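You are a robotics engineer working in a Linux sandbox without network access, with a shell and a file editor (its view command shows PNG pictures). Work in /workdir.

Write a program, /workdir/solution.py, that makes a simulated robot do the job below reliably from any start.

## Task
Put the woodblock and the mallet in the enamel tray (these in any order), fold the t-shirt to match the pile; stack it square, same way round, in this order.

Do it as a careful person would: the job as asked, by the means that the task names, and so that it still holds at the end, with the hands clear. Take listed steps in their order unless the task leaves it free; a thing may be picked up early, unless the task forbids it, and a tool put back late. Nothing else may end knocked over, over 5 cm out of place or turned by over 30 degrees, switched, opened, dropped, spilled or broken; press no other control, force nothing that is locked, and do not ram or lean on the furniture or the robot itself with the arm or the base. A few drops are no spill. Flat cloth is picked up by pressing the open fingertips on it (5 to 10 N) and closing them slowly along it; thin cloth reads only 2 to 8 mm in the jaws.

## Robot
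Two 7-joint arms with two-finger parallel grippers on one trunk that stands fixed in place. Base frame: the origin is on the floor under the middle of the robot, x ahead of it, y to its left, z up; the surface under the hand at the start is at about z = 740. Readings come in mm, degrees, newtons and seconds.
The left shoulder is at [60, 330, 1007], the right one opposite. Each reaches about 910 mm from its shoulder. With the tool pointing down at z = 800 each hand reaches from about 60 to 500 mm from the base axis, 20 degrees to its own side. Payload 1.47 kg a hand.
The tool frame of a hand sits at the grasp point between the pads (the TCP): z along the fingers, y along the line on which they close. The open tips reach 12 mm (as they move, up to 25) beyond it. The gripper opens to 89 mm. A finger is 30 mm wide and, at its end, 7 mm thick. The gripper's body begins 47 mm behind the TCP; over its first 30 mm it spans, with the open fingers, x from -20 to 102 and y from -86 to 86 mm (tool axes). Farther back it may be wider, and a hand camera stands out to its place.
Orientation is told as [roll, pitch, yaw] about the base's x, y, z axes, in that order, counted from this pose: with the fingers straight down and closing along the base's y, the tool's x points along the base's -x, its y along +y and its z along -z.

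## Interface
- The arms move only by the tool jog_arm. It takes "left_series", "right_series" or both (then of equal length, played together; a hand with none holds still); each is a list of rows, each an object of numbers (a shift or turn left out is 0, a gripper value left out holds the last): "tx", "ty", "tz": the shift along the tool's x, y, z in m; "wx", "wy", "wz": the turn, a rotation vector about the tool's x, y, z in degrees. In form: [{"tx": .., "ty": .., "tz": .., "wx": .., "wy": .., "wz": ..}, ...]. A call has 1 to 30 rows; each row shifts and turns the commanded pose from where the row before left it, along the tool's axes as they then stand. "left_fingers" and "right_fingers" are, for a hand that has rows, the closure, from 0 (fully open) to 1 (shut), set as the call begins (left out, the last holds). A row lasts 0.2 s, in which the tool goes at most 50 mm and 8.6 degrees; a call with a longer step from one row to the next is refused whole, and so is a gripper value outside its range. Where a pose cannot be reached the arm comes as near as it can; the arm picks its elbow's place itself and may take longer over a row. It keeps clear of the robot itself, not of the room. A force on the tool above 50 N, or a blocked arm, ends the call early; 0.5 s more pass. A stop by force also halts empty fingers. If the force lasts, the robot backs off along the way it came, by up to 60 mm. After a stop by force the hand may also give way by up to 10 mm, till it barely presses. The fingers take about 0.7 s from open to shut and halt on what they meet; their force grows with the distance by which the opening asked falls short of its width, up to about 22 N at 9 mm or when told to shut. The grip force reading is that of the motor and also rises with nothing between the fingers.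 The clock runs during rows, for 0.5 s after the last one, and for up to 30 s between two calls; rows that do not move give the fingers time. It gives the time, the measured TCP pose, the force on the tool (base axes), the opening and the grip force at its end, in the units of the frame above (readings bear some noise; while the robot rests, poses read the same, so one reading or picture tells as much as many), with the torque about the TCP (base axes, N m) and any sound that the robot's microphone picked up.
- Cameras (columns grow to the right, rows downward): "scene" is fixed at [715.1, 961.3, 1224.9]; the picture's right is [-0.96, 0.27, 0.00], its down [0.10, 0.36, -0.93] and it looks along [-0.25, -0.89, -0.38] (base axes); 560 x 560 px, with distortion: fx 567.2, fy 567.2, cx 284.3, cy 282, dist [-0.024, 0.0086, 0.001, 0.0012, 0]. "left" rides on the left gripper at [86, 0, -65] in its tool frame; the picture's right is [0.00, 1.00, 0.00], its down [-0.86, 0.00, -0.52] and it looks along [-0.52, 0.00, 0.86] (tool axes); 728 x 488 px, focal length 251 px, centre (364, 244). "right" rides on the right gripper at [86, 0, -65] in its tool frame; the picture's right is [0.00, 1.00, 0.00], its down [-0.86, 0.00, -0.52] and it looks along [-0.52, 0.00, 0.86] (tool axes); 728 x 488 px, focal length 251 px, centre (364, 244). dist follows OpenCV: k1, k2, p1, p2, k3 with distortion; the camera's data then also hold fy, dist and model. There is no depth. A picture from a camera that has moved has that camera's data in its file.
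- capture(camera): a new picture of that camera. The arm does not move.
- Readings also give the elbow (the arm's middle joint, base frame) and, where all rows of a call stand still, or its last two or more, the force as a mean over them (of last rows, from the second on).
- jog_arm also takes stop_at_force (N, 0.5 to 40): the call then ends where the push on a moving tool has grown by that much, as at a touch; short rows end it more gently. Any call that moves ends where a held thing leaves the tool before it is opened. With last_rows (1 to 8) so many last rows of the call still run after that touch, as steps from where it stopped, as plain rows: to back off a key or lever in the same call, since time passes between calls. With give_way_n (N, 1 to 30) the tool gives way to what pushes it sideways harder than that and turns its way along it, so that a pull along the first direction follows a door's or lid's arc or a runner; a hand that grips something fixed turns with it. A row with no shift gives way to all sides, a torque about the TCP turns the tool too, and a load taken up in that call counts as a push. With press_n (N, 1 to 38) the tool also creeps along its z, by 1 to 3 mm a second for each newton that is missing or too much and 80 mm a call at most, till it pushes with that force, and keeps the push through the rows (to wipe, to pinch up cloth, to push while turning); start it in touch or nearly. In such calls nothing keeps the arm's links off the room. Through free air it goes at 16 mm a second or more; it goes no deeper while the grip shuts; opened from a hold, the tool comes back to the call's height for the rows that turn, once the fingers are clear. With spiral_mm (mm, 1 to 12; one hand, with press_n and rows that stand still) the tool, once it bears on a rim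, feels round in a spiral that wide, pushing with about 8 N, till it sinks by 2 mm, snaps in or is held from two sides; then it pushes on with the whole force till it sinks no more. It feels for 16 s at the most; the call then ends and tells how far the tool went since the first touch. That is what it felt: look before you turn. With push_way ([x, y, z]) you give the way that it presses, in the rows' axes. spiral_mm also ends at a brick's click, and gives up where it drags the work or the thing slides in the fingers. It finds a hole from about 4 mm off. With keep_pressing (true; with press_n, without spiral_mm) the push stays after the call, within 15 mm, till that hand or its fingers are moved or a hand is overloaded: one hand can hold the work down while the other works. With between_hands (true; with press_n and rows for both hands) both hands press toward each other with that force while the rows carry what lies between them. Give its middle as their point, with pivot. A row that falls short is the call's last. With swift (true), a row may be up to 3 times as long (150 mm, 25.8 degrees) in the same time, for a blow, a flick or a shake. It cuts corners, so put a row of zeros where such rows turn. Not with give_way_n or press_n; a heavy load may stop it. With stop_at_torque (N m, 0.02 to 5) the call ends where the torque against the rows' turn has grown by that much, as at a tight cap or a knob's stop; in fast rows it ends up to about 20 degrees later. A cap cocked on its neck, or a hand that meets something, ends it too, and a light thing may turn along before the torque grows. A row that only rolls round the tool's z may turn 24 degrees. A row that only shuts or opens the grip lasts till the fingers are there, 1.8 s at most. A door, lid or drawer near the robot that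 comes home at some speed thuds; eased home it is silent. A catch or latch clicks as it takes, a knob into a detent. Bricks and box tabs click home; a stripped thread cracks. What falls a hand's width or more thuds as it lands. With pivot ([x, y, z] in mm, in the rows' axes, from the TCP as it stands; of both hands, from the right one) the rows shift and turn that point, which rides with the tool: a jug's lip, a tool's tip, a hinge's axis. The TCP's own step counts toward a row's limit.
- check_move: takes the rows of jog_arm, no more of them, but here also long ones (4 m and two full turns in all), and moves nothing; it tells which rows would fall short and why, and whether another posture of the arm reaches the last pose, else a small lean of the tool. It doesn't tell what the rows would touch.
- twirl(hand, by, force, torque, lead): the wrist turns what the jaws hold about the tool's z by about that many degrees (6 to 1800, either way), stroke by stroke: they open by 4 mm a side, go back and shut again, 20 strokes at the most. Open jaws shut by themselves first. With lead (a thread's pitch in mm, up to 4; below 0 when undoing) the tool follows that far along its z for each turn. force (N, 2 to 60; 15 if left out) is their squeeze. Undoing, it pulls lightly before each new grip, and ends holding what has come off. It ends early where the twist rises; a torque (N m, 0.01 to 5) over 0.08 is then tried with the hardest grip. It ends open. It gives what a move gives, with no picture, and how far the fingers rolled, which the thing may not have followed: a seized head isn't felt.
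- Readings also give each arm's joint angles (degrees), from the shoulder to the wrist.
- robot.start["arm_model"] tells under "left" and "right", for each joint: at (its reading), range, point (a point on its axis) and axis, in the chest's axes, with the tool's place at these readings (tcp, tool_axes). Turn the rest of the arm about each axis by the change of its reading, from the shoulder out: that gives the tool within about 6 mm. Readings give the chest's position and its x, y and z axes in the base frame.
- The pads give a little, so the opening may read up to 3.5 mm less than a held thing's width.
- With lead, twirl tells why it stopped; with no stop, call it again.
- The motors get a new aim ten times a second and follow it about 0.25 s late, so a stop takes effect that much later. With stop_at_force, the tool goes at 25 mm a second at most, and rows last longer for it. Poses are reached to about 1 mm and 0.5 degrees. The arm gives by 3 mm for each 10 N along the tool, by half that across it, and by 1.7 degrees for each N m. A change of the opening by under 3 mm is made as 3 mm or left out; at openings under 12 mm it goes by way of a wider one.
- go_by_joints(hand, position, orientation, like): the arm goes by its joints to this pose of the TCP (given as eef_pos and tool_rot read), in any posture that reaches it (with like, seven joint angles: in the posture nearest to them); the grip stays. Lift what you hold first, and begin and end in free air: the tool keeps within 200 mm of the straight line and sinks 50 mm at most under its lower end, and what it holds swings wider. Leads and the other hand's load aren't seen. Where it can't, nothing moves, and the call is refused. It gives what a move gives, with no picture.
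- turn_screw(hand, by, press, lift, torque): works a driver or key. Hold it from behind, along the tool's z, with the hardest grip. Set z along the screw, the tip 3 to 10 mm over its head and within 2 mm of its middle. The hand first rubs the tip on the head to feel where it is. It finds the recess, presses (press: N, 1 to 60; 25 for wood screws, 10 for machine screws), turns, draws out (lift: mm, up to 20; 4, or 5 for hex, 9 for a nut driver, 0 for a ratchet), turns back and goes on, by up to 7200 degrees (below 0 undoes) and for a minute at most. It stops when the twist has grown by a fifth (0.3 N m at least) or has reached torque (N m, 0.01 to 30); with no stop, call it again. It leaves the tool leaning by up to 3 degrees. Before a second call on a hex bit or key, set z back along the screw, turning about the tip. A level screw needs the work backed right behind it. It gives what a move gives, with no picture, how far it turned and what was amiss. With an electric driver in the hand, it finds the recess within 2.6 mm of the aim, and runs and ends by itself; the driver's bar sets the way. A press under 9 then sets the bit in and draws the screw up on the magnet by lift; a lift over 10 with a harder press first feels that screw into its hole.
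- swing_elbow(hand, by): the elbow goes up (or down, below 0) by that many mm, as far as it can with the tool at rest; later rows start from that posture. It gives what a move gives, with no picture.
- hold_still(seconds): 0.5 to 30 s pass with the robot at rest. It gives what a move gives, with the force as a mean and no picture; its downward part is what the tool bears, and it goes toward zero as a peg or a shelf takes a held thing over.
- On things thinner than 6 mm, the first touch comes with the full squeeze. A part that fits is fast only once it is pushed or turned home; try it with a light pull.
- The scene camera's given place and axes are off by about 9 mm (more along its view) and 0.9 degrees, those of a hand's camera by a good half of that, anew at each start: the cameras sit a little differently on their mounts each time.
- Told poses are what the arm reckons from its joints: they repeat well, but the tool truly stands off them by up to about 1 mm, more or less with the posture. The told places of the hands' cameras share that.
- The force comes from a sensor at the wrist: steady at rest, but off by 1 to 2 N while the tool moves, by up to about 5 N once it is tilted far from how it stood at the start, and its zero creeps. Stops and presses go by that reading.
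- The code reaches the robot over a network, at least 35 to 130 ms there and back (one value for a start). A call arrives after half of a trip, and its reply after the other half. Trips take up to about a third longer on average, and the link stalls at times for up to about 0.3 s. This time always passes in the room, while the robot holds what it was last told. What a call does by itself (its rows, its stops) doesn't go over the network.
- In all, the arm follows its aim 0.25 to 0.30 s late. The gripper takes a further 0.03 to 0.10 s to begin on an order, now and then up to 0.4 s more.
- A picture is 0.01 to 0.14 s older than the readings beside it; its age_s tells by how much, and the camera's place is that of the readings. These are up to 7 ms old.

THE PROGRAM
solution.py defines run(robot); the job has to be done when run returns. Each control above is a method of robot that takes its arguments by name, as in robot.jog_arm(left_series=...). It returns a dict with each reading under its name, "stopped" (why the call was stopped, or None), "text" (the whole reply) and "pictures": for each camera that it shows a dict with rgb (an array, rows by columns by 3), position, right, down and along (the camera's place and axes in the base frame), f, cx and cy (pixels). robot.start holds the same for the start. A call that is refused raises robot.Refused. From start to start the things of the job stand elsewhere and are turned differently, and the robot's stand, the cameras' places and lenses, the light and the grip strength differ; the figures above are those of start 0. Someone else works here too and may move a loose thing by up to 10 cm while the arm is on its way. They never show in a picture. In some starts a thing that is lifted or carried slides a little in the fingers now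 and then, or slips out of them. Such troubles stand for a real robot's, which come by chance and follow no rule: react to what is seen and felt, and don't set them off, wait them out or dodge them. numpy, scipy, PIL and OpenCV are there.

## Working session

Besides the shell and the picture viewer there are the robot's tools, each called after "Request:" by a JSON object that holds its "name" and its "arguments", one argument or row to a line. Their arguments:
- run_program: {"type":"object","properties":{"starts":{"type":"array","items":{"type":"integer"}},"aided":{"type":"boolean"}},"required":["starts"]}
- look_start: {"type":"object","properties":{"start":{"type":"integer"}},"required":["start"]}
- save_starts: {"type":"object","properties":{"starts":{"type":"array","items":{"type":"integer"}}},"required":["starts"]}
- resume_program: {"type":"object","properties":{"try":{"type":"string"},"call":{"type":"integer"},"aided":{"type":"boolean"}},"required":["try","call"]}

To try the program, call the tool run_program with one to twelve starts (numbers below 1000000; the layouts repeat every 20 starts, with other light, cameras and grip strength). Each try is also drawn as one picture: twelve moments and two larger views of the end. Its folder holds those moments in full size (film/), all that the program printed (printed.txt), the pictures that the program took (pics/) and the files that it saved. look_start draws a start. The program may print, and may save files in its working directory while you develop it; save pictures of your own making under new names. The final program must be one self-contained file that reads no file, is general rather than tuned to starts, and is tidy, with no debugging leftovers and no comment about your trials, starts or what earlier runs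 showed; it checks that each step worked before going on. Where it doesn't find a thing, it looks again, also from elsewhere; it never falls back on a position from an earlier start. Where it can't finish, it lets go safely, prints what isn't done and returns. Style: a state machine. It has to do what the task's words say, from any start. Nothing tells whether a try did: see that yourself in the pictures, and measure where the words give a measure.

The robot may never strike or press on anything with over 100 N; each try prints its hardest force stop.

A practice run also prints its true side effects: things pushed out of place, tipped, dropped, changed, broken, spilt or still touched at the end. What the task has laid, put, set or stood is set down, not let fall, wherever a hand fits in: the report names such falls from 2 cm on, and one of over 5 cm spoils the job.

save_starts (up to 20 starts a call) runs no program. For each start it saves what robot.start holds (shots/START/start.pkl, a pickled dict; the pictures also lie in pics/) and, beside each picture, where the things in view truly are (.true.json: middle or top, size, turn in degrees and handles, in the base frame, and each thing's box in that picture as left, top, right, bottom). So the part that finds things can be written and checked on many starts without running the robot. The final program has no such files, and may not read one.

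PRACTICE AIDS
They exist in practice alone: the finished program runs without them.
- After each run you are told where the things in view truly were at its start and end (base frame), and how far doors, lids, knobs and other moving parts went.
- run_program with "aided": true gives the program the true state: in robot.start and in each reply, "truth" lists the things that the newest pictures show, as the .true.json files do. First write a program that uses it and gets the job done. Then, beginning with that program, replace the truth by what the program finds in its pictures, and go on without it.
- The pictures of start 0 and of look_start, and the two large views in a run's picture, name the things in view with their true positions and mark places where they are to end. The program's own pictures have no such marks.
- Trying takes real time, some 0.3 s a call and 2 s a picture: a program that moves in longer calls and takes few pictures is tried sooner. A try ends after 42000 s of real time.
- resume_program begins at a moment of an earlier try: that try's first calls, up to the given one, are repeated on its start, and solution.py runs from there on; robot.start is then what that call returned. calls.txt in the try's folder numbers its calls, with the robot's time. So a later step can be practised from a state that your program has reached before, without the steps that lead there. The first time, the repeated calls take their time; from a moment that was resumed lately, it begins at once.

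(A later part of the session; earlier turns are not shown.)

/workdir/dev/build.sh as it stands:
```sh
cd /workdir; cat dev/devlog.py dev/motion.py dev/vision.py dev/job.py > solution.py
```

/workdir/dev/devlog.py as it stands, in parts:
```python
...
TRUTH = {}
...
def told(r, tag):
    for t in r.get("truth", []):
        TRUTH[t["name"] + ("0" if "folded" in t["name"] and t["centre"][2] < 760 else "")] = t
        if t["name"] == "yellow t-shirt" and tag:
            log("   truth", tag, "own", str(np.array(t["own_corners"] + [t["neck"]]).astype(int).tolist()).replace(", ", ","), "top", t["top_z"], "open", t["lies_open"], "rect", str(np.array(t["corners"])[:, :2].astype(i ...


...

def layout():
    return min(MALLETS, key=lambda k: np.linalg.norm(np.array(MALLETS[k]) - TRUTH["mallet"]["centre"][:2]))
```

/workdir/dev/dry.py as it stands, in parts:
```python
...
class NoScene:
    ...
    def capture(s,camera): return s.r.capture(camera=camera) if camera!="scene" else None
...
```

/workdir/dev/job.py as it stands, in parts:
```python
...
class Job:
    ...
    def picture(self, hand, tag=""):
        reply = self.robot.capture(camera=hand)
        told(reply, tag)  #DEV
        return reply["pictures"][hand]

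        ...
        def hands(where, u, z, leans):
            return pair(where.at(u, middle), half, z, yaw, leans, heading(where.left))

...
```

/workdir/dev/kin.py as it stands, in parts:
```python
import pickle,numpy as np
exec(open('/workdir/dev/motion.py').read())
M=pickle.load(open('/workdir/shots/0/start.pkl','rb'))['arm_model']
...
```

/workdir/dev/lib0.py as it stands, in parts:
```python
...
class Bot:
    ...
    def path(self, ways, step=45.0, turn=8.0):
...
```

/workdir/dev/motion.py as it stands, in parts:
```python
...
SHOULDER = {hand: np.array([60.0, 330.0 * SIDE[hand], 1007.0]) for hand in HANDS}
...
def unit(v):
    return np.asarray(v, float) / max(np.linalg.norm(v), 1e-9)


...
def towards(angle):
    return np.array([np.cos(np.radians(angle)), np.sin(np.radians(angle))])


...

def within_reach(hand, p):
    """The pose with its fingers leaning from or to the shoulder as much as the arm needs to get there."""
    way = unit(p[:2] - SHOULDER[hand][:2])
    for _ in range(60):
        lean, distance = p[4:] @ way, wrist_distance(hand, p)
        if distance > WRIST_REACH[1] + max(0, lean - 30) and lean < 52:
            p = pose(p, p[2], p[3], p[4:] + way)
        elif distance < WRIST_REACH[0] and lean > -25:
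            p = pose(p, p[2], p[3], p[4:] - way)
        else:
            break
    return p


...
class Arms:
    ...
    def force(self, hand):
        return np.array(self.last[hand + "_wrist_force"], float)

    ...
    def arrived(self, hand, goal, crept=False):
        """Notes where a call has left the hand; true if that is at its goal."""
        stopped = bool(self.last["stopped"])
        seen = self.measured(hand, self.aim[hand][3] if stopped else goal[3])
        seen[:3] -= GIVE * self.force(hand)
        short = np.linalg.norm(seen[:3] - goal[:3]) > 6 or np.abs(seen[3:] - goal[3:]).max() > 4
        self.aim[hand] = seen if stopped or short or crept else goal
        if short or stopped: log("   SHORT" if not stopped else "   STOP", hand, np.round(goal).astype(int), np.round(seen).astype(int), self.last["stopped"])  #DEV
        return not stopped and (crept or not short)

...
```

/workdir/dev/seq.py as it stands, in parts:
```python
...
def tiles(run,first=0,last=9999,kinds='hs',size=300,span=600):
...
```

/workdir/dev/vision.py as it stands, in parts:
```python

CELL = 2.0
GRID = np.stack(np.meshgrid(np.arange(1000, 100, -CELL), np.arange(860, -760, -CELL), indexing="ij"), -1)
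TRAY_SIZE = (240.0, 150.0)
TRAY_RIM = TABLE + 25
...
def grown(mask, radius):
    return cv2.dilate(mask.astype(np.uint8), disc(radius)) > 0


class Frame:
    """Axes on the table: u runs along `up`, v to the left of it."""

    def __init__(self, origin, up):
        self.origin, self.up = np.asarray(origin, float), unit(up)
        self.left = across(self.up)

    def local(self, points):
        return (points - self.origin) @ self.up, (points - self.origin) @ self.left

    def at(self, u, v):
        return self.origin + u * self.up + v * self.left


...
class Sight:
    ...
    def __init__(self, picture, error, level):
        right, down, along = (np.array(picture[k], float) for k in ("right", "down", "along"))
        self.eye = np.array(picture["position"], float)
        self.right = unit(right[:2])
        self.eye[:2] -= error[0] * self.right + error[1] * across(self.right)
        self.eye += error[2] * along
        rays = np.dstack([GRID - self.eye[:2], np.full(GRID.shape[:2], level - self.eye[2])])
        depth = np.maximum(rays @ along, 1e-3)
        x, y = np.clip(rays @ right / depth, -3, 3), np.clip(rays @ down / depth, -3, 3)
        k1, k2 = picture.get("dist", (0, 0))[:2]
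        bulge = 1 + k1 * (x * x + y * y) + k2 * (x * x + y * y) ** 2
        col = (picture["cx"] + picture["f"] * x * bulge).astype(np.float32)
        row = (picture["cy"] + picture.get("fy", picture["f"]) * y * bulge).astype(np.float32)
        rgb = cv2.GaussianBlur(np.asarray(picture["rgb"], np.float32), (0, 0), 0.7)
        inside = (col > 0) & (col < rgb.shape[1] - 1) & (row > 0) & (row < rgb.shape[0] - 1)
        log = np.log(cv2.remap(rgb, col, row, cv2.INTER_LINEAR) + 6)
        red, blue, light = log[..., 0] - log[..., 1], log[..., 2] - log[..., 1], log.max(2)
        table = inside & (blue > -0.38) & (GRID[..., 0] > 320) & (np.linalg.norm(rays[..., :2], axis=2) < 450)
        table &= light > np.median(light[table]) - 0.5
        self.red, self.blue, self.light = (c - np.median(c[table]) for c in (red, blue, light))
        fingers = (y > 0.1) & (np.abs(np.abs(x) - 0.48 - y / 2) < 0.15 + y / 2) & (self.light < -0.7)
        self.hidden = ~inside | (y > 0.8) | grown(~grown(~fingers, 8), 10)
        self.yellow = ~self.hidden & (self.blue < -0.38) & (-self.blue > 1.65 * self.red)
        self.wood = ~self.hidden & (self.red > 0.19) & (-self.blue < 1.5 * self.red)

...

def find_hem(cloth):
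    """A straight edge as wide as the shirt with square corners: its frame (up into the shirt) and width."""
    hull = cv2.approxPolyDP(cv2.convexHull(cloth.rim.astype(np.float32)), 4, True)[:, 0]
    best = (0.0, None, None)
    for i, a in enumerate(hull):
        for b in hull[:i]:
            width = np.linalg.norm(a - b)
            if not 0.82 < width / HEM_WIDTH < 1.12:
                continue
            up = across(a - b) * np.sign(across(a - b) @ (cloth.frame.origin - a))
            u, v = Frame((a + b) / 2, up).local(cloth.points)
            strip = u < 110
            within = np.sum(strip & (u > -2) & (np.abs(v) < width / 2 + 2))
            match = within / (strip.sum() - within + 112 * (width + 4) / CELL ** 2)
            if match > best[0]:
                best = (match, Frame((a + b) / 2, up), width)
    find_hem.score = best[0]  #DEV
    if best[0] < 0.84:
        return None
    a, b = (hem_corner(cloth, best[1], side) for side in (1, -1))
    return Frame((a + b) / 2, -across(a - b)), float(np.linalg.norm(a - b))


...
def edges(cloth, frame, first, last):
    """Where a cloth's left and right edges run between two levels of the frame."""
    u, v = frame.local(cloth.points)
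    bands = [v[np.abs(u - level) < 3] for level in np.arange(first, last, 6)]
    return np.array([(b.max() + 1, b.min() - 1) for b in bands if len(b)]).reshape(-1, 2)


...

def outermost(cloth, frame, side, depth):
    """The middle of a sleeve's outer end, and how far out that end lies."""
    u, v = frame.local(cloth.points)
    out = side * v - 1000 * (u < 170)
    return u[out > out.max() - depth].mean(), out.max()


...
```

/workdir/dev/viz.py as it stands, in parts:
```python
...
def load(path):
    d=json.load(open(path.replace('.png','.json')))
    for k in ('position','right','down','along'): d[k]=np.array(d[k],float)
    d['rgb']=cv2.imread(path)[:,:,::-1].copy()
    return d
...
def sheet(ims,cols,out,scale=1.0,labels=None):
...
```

View /tmp/seq.png

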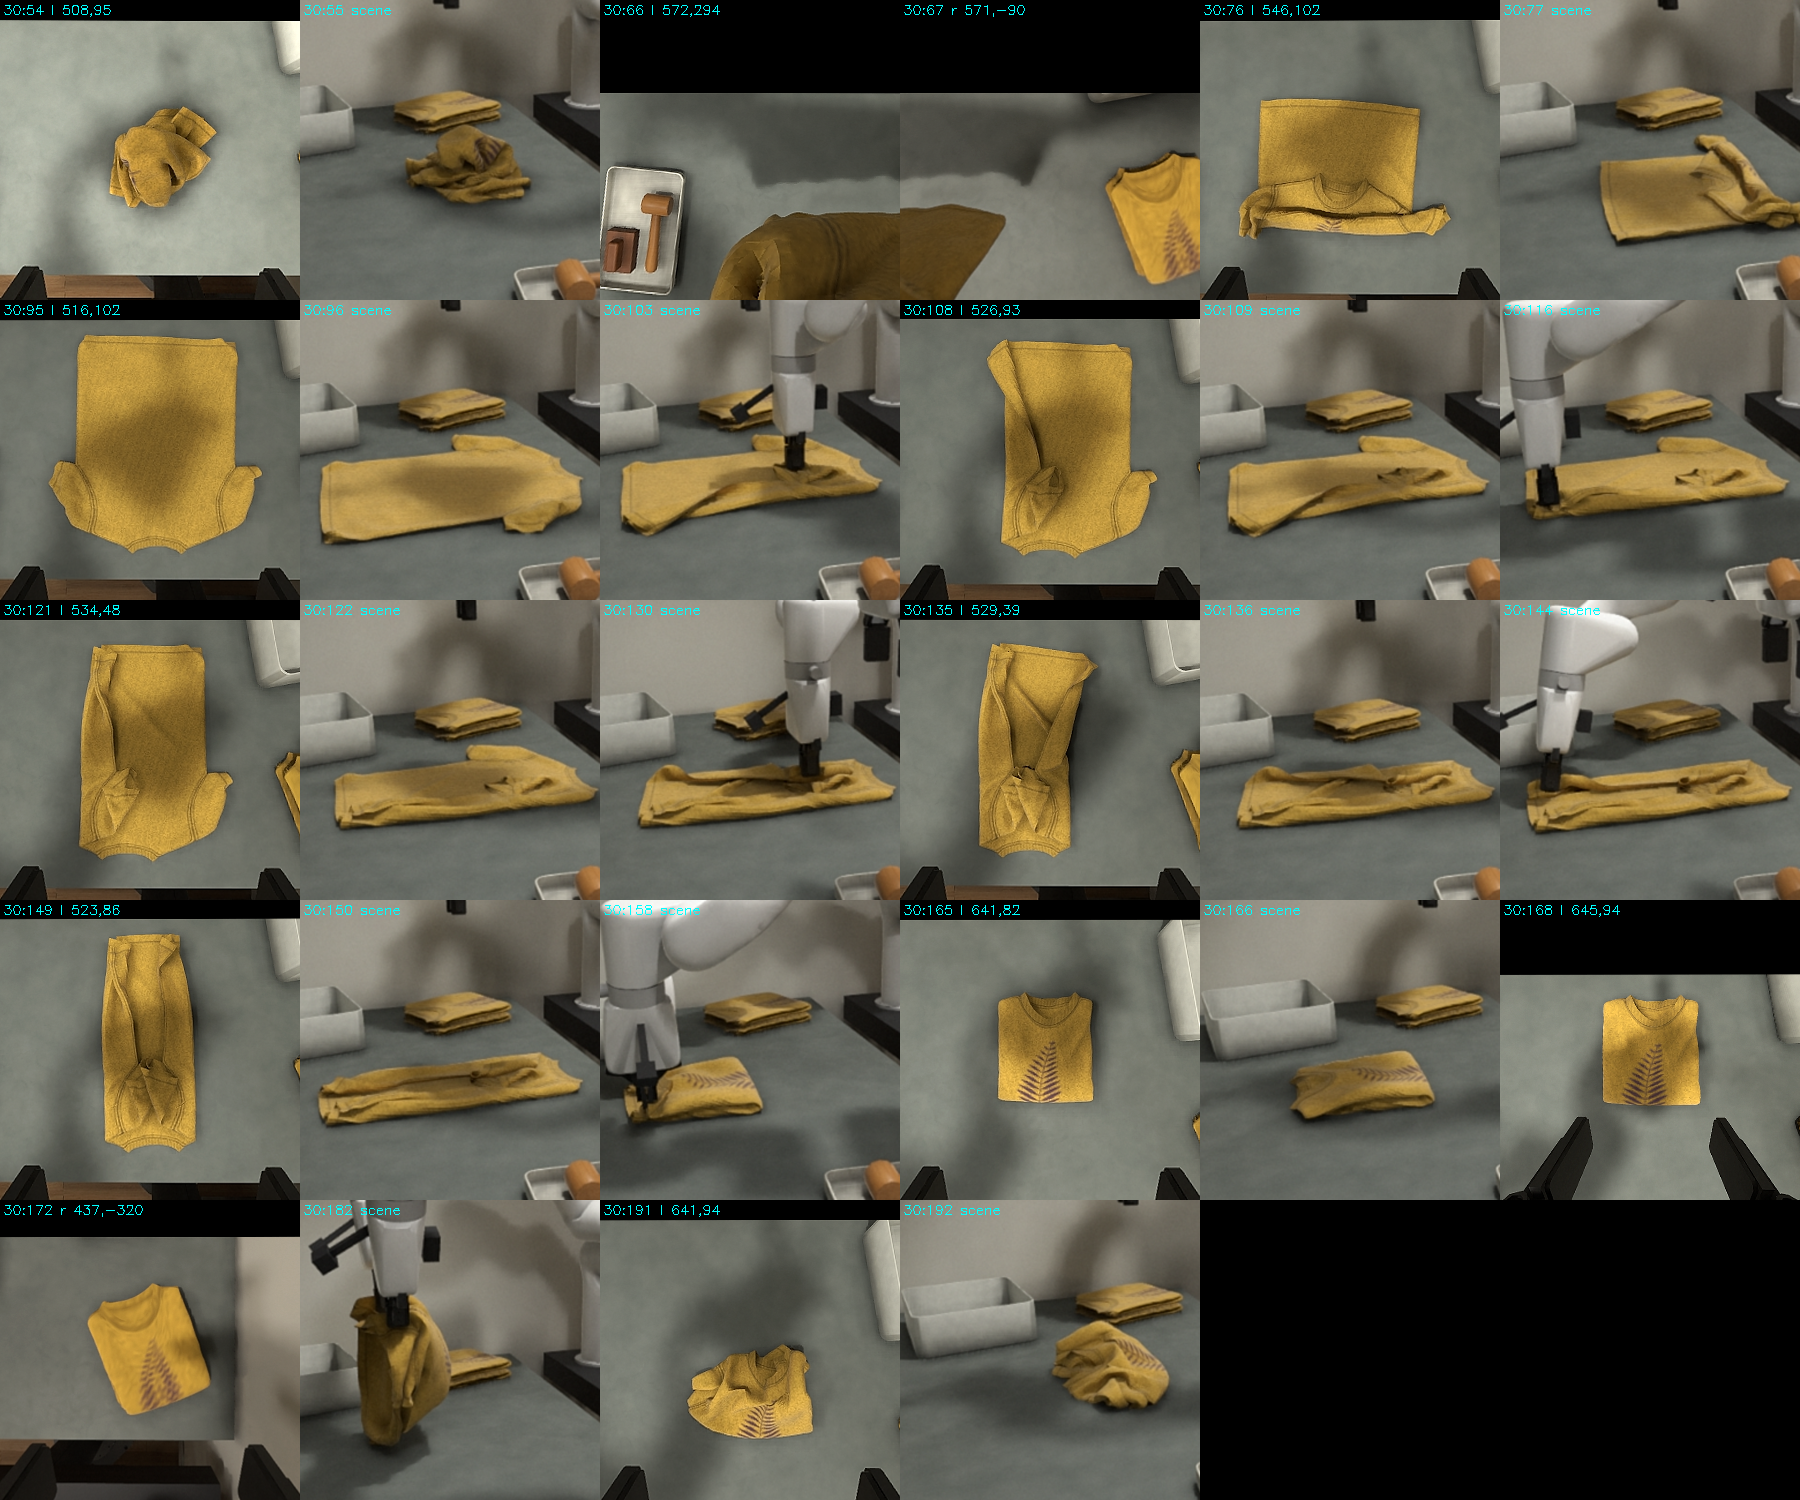

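```bash
cd /workdir; cat > /tmp/a.py <<'E'
import sys,re
sys.path.insert(0,'/workdir/dev')
from seq import *
I=[];L=[]
for s in (20,27,31,25,23,29):
    ims,labs=tiles(f'008_start{s}',60,175,'h',260,520)
    ok=[(i,l) for i,l in zip(ims,labs) if ' l ' in l]
    print(s,[l for i,l in ok])
    ok=ok[2:9]
    while len(ok)<7: ok.append((np.zeros((260,260,3),np.uint8),''))
    I+=[i for i,l in ok]; L+=[l for i,l in ok]
sheet(I,7,'/tmp/seq.png',labels=L)
E
python3 /tmp/a.py | cut -c1-200
```

```text
20 ['20:65 l 610,213', '20:75 l 585,21', '20:94 l 555,20', '20:106 l 549,20', '20:118 l 545,12', '20:132 l 544,-30', '20:146 l 543,-28', '20:163 l 424,8', '20:166 l 429,8', '20:174 l 485,7']
27 ['27:68 l 571,294', '27:78 l 546,100', '27:97 l 516,100', '27:110 l 512,92', '27:123 l 502,112', '27:137 l 506,45', '27:151 l 496,112', '27:167 l 384,108', '27:170 l 372,119']
31 ['31:68 l 571,322', '31:78 l 545,130', '31:98 l 515,130', '31:111 l 515,131', '31:123 l 510,124', '31:137 l 510,78', '31:151 l 507,83', '31:169 l 506,133']
25 ['25:66 l 572,292', '25:76 l 546,100', '25:95 l 516,100', '25:109 l 526,103', '25:121 l 530,105', '25:136 l 534,60', '25:150 l 540,74', '25:167 l 641,117', '25:170 l 656,115']
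23 ['23:67 l 484,59', '23:78 l 572,313', '23:88 l 546,120', '23:107 l 516,120', '23:120 l 516,123', '23:133 l 509,81', '23:147 l 506,71', '23:161 l 509,120']
29 ['29:67 l 611,249', '29:77 l 584,56', '29:97 l 554,57', '29:110 l 543,50', '29:123 l 534,4', '29:137 l 537,2', '29:151 l 540,72', '29:168 l 423,74', '29:171 l 429,70']
```

View /tmp/seq.png

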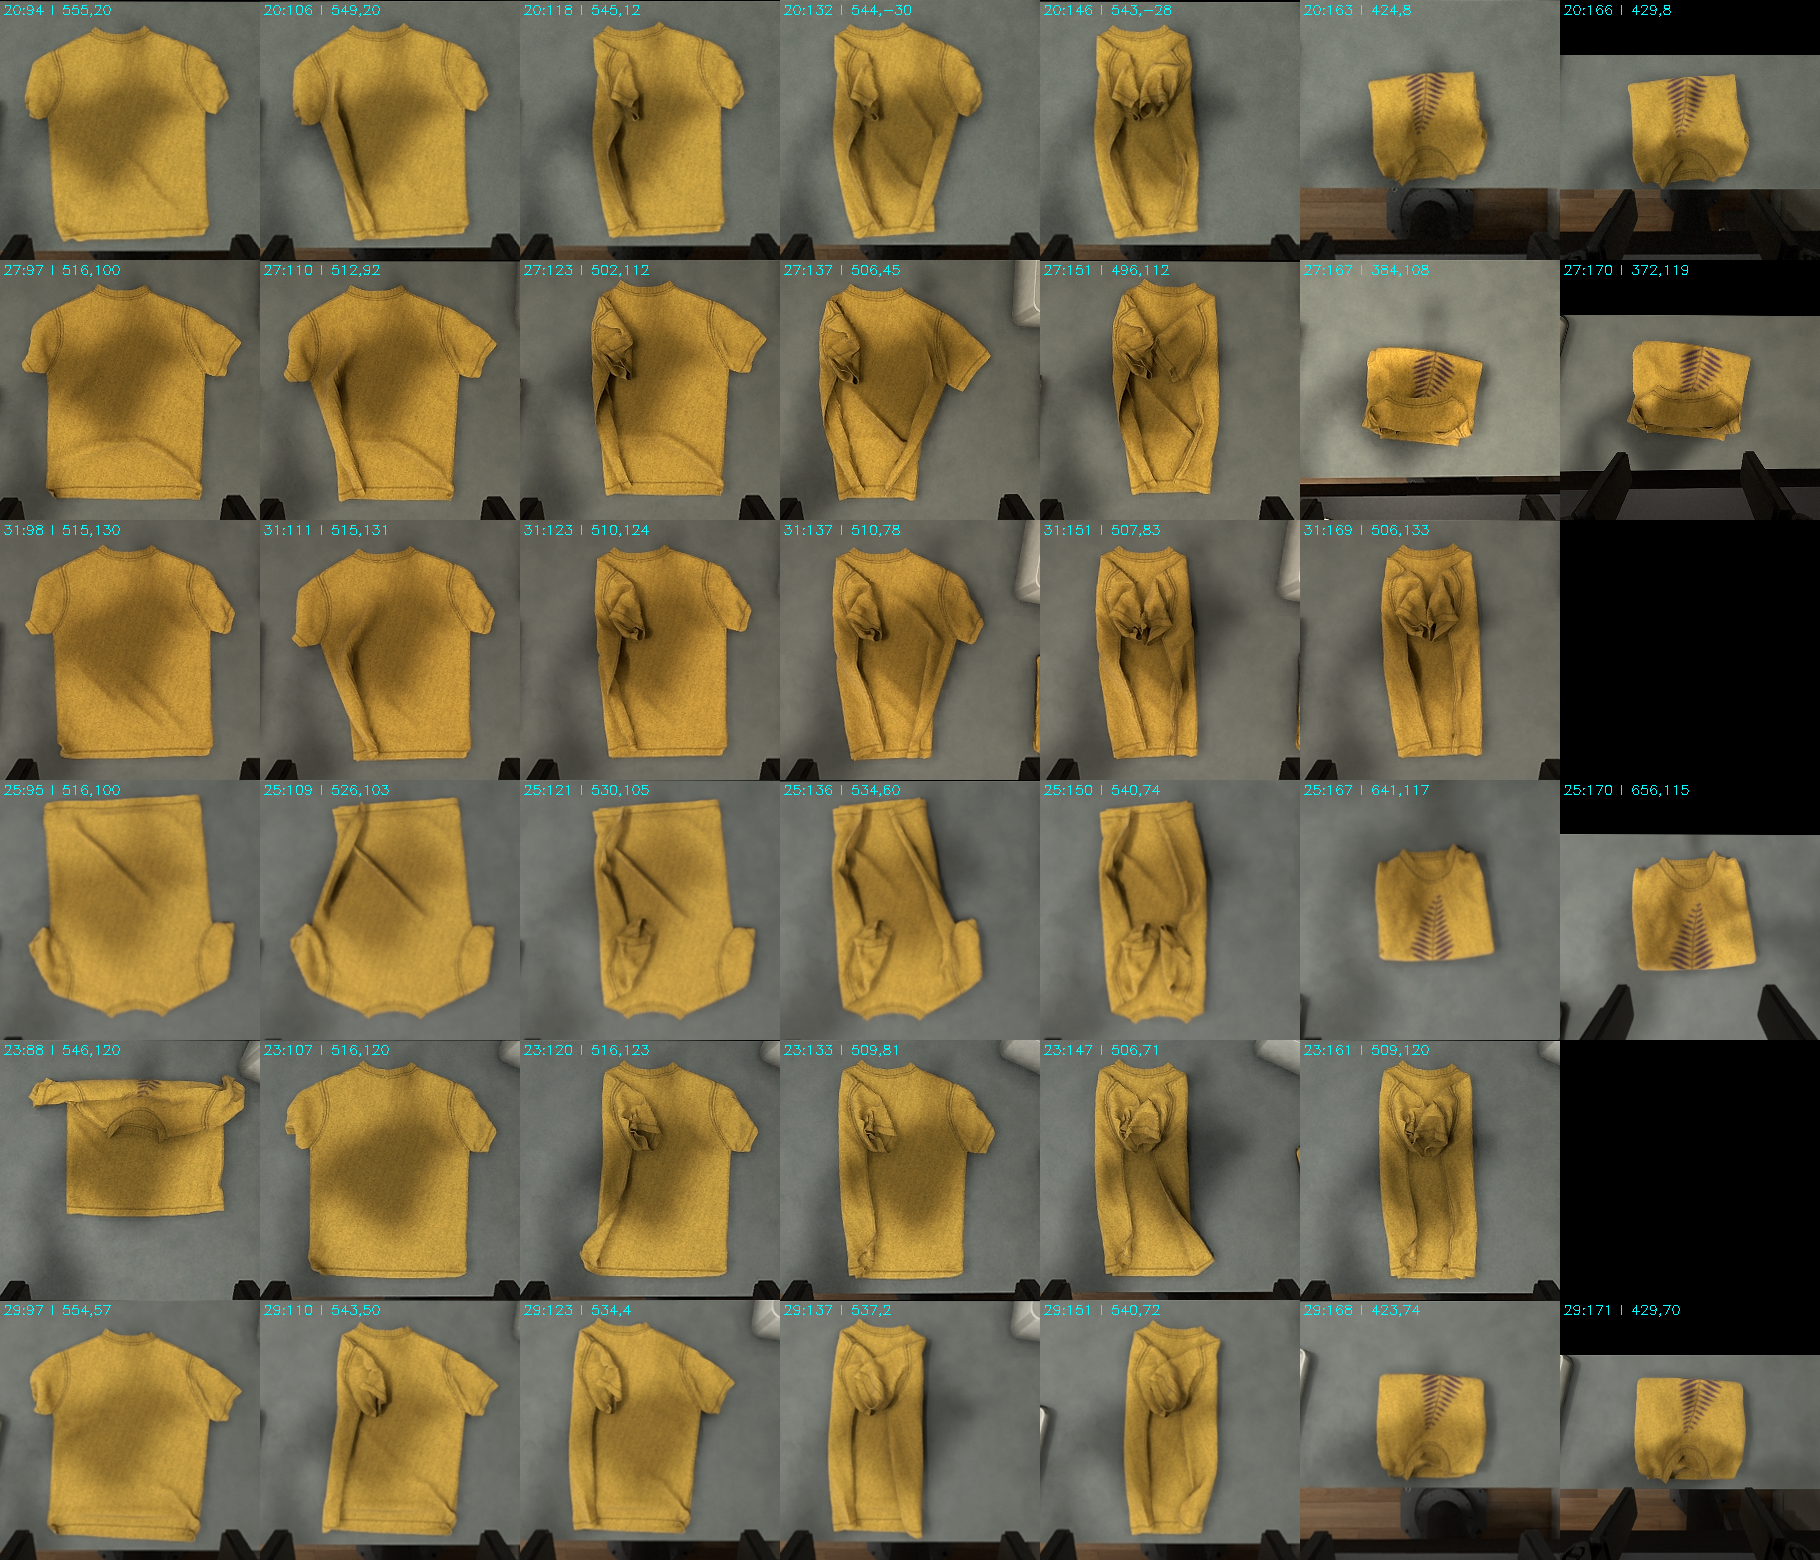

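```bash
cd /workdir; python3 -c "
import json
for t in json.load(open('shots/0/pics/000_scene.true.json'))['things']: print(t)
print(json.load(open('shots/0/pics/000_scene.true.json')).keys())
"; for s in 20 21 23 24 25 26 27 28 29 30 32; do grep -E "truth (half|twist|end)|packet" runs/008_start$s/dev.log | python3 -c "
import sys,re,json,numpy as np
for l in sys.stdin:
    if 'rect' in l:
        R=np.array(json.loads(l.split('rect')[1])); print($s,l.split()[1],'rect',np.round([np.linalg.norm(R[1]-R[0]),np.linalg.norm(R[2]-R[1])]),R.mean(0),end=' ')
    else: print(l.strip())
print()"; done
```

```text
{'name': 'woodblock', 'centre': [381.0, 151.0, 765.0], 'size': [54.0, 80.0, 50.0], 'yaw': -57.0, 'tilt': 0, 'foot_top_z': [740.0, 790.0], 'box': [322, 315, 374, 359]}
{'name': 'tray', 'top': [502.0, 377.0, 744.0], 'size': [144.0, 234.0], 'yaw': -100.0}
{'name': 'mallet', 'centre': [620.0, 209.0, 760.0], 'size': [50.0, 154.0, 40.0], 'yaw': -90.0, 'tilt': 0, 'foot_top_z': [740.0, 780.0], 'box': [167, 358, 267, 395]}
{'name': 'yellow t-shirt', 'centre': [538.0, -93.0, 771.0], 'corners': [[438.0, -47.0, 742.0], [608.0, -188.0, 747.0], [639.0, -142.0, 744.0], [487.0, 26.0, 750.0]], 'top_z': 849.0, 'own_corners': [[615.0, -86.0, 741.0], [543.0, -96.0, 741.0], [487.0, 8.0, 741.0], [592.0, -168.0, 741.0]], 'lies_open': 0.21, 'neck': [453.0, -69.0, 745.0], 'box': [183, 247, 286, 321]}
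{'name': 'enamel tray', 'centre': [502.0, 377.0, 752.0], 'size': [150.0, 240.0, 25.0], 'yaw': -100.0, 'tilt': 0, 'foot_top_z': [740.0, 765.0], 'box': [236, 385, 428, 476]}
{'name': 'folded yellow t-shirt', 'centre': [540.0, -437.0, 771.0], 'size': [189.0, 229.0, 21.0], 'yaw': -81.0, 'tilt': 0, 'foot_top_z': [761.0, 782.0], 'box': [162, 221, 256, 254]}
{'name': 'folded yellow t-shirt', 'centre': [552.0, -426.0, 750.0], 'size': [189.0, 229.0, 21.0], 'yaw': -83.0, 'tilt': 0, 'foot_top_z': [738.0, 762.0], 'box': [161, 240, 255, 262]}
dict_keys(['time_s', 'things'])
20 half rect [167. 199.] [427.  11.] packet [428.   7.] -173 216x229 fill 0.86
20 twist rect [198. 167.] [486.25   3.  ] packet [489.   2.] -3 217x224 fill 0.84
20 end rect [195. 182.] [ 530.75 -459.25] 
21 half rect [162. 197.] [380.5  106.25] packet [384. 106.] 180 210x226 fill 0.86
21 twist rect [189. 203.] [450.5 105.5] packet [449. 105.] 4 210x227 fill 0.85

23 half rect [173. 210.] [397. 121.] packet [399. 120.] 180 216x210 fill 0.90
23 twist rect [186. 202.] [446.5  117.25] packet [448. 118.] 6 215x210 fill 0.88
23 end rect [188. 191.] [ 465.5 -297.5] 
24 half rect [148. 191.] [676.  -33.5] packet [685. -32.] 0 212x162 fill 0.88
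24 end rect [202. 153.] [ 483.   -469.25] 
25 half rect [210. 196.] [648.25 115.  ] packet [656. 117.] 6 221x223 fill 0.86
25 end rect [204. 195.] [ 361.  -369.5] 
26 half rect [138. 207.] [391.75  93.  ] packet [391.  83.] -175 209x193 fill 0.87
26 twist rect [196. 133.] [443.25  76.75] packet [450.  86.] -13 213x183 fill 0.86
26 end rect [166. 189.] [ 391.  -379.5] 
27 half rect [174. 221.] [369.5  124.25] packet [371. 119.] 173 187x231 fill 0.90
27 twist rect [223. 143.] [445.25 116.  ] packet [446. 121.] 6 186x229 fill 0.89

28 half rect [197. 199.] [636.    -2.25] packet [639.  -1.] 4 220x202 fill 0.89

29 half rect [170. 180.] [428.75  69.75] packet [429.  69.] 180 212x220 fill 0.90
29 twist rect [205. 202.] [485.25  67.  ] packet [484.  69.] 6 213x220 fill 0.86
29 end rect [187. 186.] [ 466.75 -440.  ] 
30 half rect [187. 195.] [641.  96.] packet [644.  94.] 0 214x186 fill 0.91

32 half rect [175. 159.] [371. 126.] packet [367. 121.] -175 182x193 fill 0.88
32 twist rect [152. 165.] [439.5 123. ] packet [444. 123.] -5 185x181 fill 0.89
32 end rect [198. 159.] [ 417.5  -267.25] 
```

```bash
cd /workdir; cat > /tmp/edit.py <<'E'
import re
p='dev/motion.py'; s=open(p).read()
s=s.replace('''def within_reach(hand, p):
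    """The pose with its fingers leaning from or to the shoulder as much as the arm needs to get there."""
    way = unit(p[:2] - SHOULDER[hand][:2])
    for _ in range(60):
''','''def within_reach(hand, p, level=False):
    """The pose with its fingers leaning as much as the arm needs to get there; with `level`, both alike."""
    way = unit(p[:2] - SHOULDER[hand][:2])
    if level and abs(way @ towards(p[3])) > 0.4:
        way = towards(p[3]) * np.sign(way @ towards(p[3]))
    for _ in range(60):
''')
s=s.replace('''        short = np.linalg.norm(seen[:3] - goal[:3]) > 6 or np.abs(seen[3:] - goal[3:]).max() > 4
''','''        load = np.linalg.norm(self.force(hand))
        short = np.linalg.norm(seen[:3] - goal[:3]) > 6 + 0.8 * load or np.abs(seen[3:] - goal[3:]).max() > 4 + 0.3 * load
''')
s=s.replace('''np.round(seen).astype(int), self.last["stopped"])  #DEV''','''np.round(seen).astype(int), str(self.last["stopped"] or self.last["text"])[:90].replace("\\n", " "))  #DEV''')
open(p,'w').write(s)

p='dev/vision.py'; s=open(p).read()
s=s.replace('''class Frame:
''','''def tints(rgb):
    """How red, how blue and how light each pixel is, on a logarithmic scale."""
    log = np.log(rgb + 6)
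    return log[..., 0] - log[..., 1], log[..., 2] - log[..., 1], log.max(2)


def is_yellow(red, blue):
    return (blue < -0.38) & (-blue > 1.65 * red)


class Frame:
''',1)
s=s.replace('''        log = np.log(cv2.remap(rgb, col, row, cv2.INTER_LINEAR) + 6)
        red, blue, light = log[..., 0] - log[..., 1], log[..., 2] - log[..., 1], log.max(2)
''','''        red, blue, light = tints(cv2.remap(rgb, col, row, cv2.INTER_LINEAR))
''')
s=s.replace("self.yellow = ~self.hidden & (self.blue < -0.38) & (-self.blue > 1.65 * self.red)","self.yellow = ~self.hidden & is_yellow(self.red, self.blue)")
s=s.replace('''def find_hem(cloth):''','''def print_in_view(picture):
    """How many pixels of print the right camera sees on the shirt that hangs between the hands."""
    red, blue = (c - np.median(c[:100]) for c in tints(cv2.GaussianBlur(np.asarray(picture["rgb"], np.float32), (0, 0), 0.7))[:2])
    yellow = is_yellow(red, blue)
    inner = ~grown(~grown(yellow, 14 * CELL), 18 * CELL)
    return int((inner & ~yellow & (red > 0.18))[:, :int(picture["cx"]) - 60].sum())


def find_hem(cloth):''')
s=s.replace('''def outermost(''','''def packet_frame(cloth, collar_way):
    """The frame of a folded shirt, set by its side edges and its fold, and its length."""
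    frame = Frame(cloth.frame.origin, collar_way)
    for _ in range(3):
        u = frame.local(cloth.rim)[0]
        midline = edges(cloth, frame, u.min() + 20, u.max() - 50).mean(1)
        fold = edges(cloth, Frame(frame.origin, -frame.left), -60, 60)[:, 1]
        slant = np.mean([np.polyfit(BAND * np.arange(len(line)), line, 1)[0] for line in (midline, fold)])
        foot = np.median(fold)
        frame = Frame(frame.at((foot + u.max()) / 2, midline.mean()), frame.up + slant * frame.left)
    return frame, float(u.max() + 1 - foot)


def outermost(''')
s=s.replace("bands = [v[np.abs(u - level) < 3] for level in np.arange(first, last, 6)]","bands = [v[np.abs(u - level) < BAND / 2] for level in np.arange(first, last, BAND)]")
s=s.replace("CELL = 2.0\n","CELL = 2.0\nBAND = 6.0\n",1)
open(p,'w').write(s)

p='dev/devlog.py'; s=open(p).read()
s=s.replace('''def layout():
''','''class Counting:
    def __init__(self, robot):
        self.robot, self.start, self.Refused, self.n = robot, robot.start, robot.Refused, 0

    def __getattr__(self, name):
        def call(**k):
            self.n += 1
            return getattr(self.robot, name)(**k)
        return call

    def snap(self, camera, tag):
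        r = self.capture(camera=camera)
        log(f"   pic {self.n} {camera} {tag}")
        return r


def layout():
    if "mallet" not in TRUTH:
        return None
''')
s=s.replace('''"open", t["lies_open"], "rect", str(np.array(t["corners"])[:, :2].astype(int).tolist()).replace(", ", ","))''','''"rect", str(np.array(t["corners"])[:, :2].astype(int).tolist()).replace(", ", ","))''')
open(p,'w').write(s)
E
python3 /tmp/edit.py; cat > /tmp/t.py <<'E'
import sys,glob,re,numpy as np,cv2
sys.path.insert(0,'/workdir/dev')
from viz import load
exec(open('/workdir/dev/motion.py').read()); exec(open('/workdir/dev/vision.py').read())
for r in sorted(glob.glob('/workdir/runs/008_*')):
    fs=sorted(glob.glob(r+'/pics/*_right.png'))
    for f in fs:
        c=load(f)
        if 1230<c['position'][2]<1250 and int(f.split('/')[-1][:3])>40: print(r[-2:],f[-13:],print_in_view(c))
E
python3 /tmp/t.py; head -20 runs/008_start30/calls.txt | cut -c1-100
```

```text
20 066_right.png 7536
21 064_right.png 6801
23 079_right.png 6626
24 068_right.png 0
25 067_right.png 32
26 069_right.png 7433
27 069_right.png 6871
28 086_right.png 14
29 068_right.png 8413
30 067_right.png 118
31 069_right.png 8923
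32 067_right.png 7937
1 0.8 s jog_arm
2 2.1 s go_by_joints
3 4.1 s go_by_joints
4 4.2 s capture
5 4.3 s capture
6 9.1 s go_by_joints
7 12.9 s go_by_joints
8 13.0 s capture
9 13.1 s capture
10 15.7 s go_by_joints
11 18.0 s go_by_joints
12 18.1 s capture
13 22.1 s go_by_joints
14 22.2 s capture
15 25.5 s jog_arm
16 28.5 s jog_arm
17 29.7 s jog_arm
18 34.3 s jog_arm
19 37.3 s jog_arm
20 38.3 s jog_arm
```

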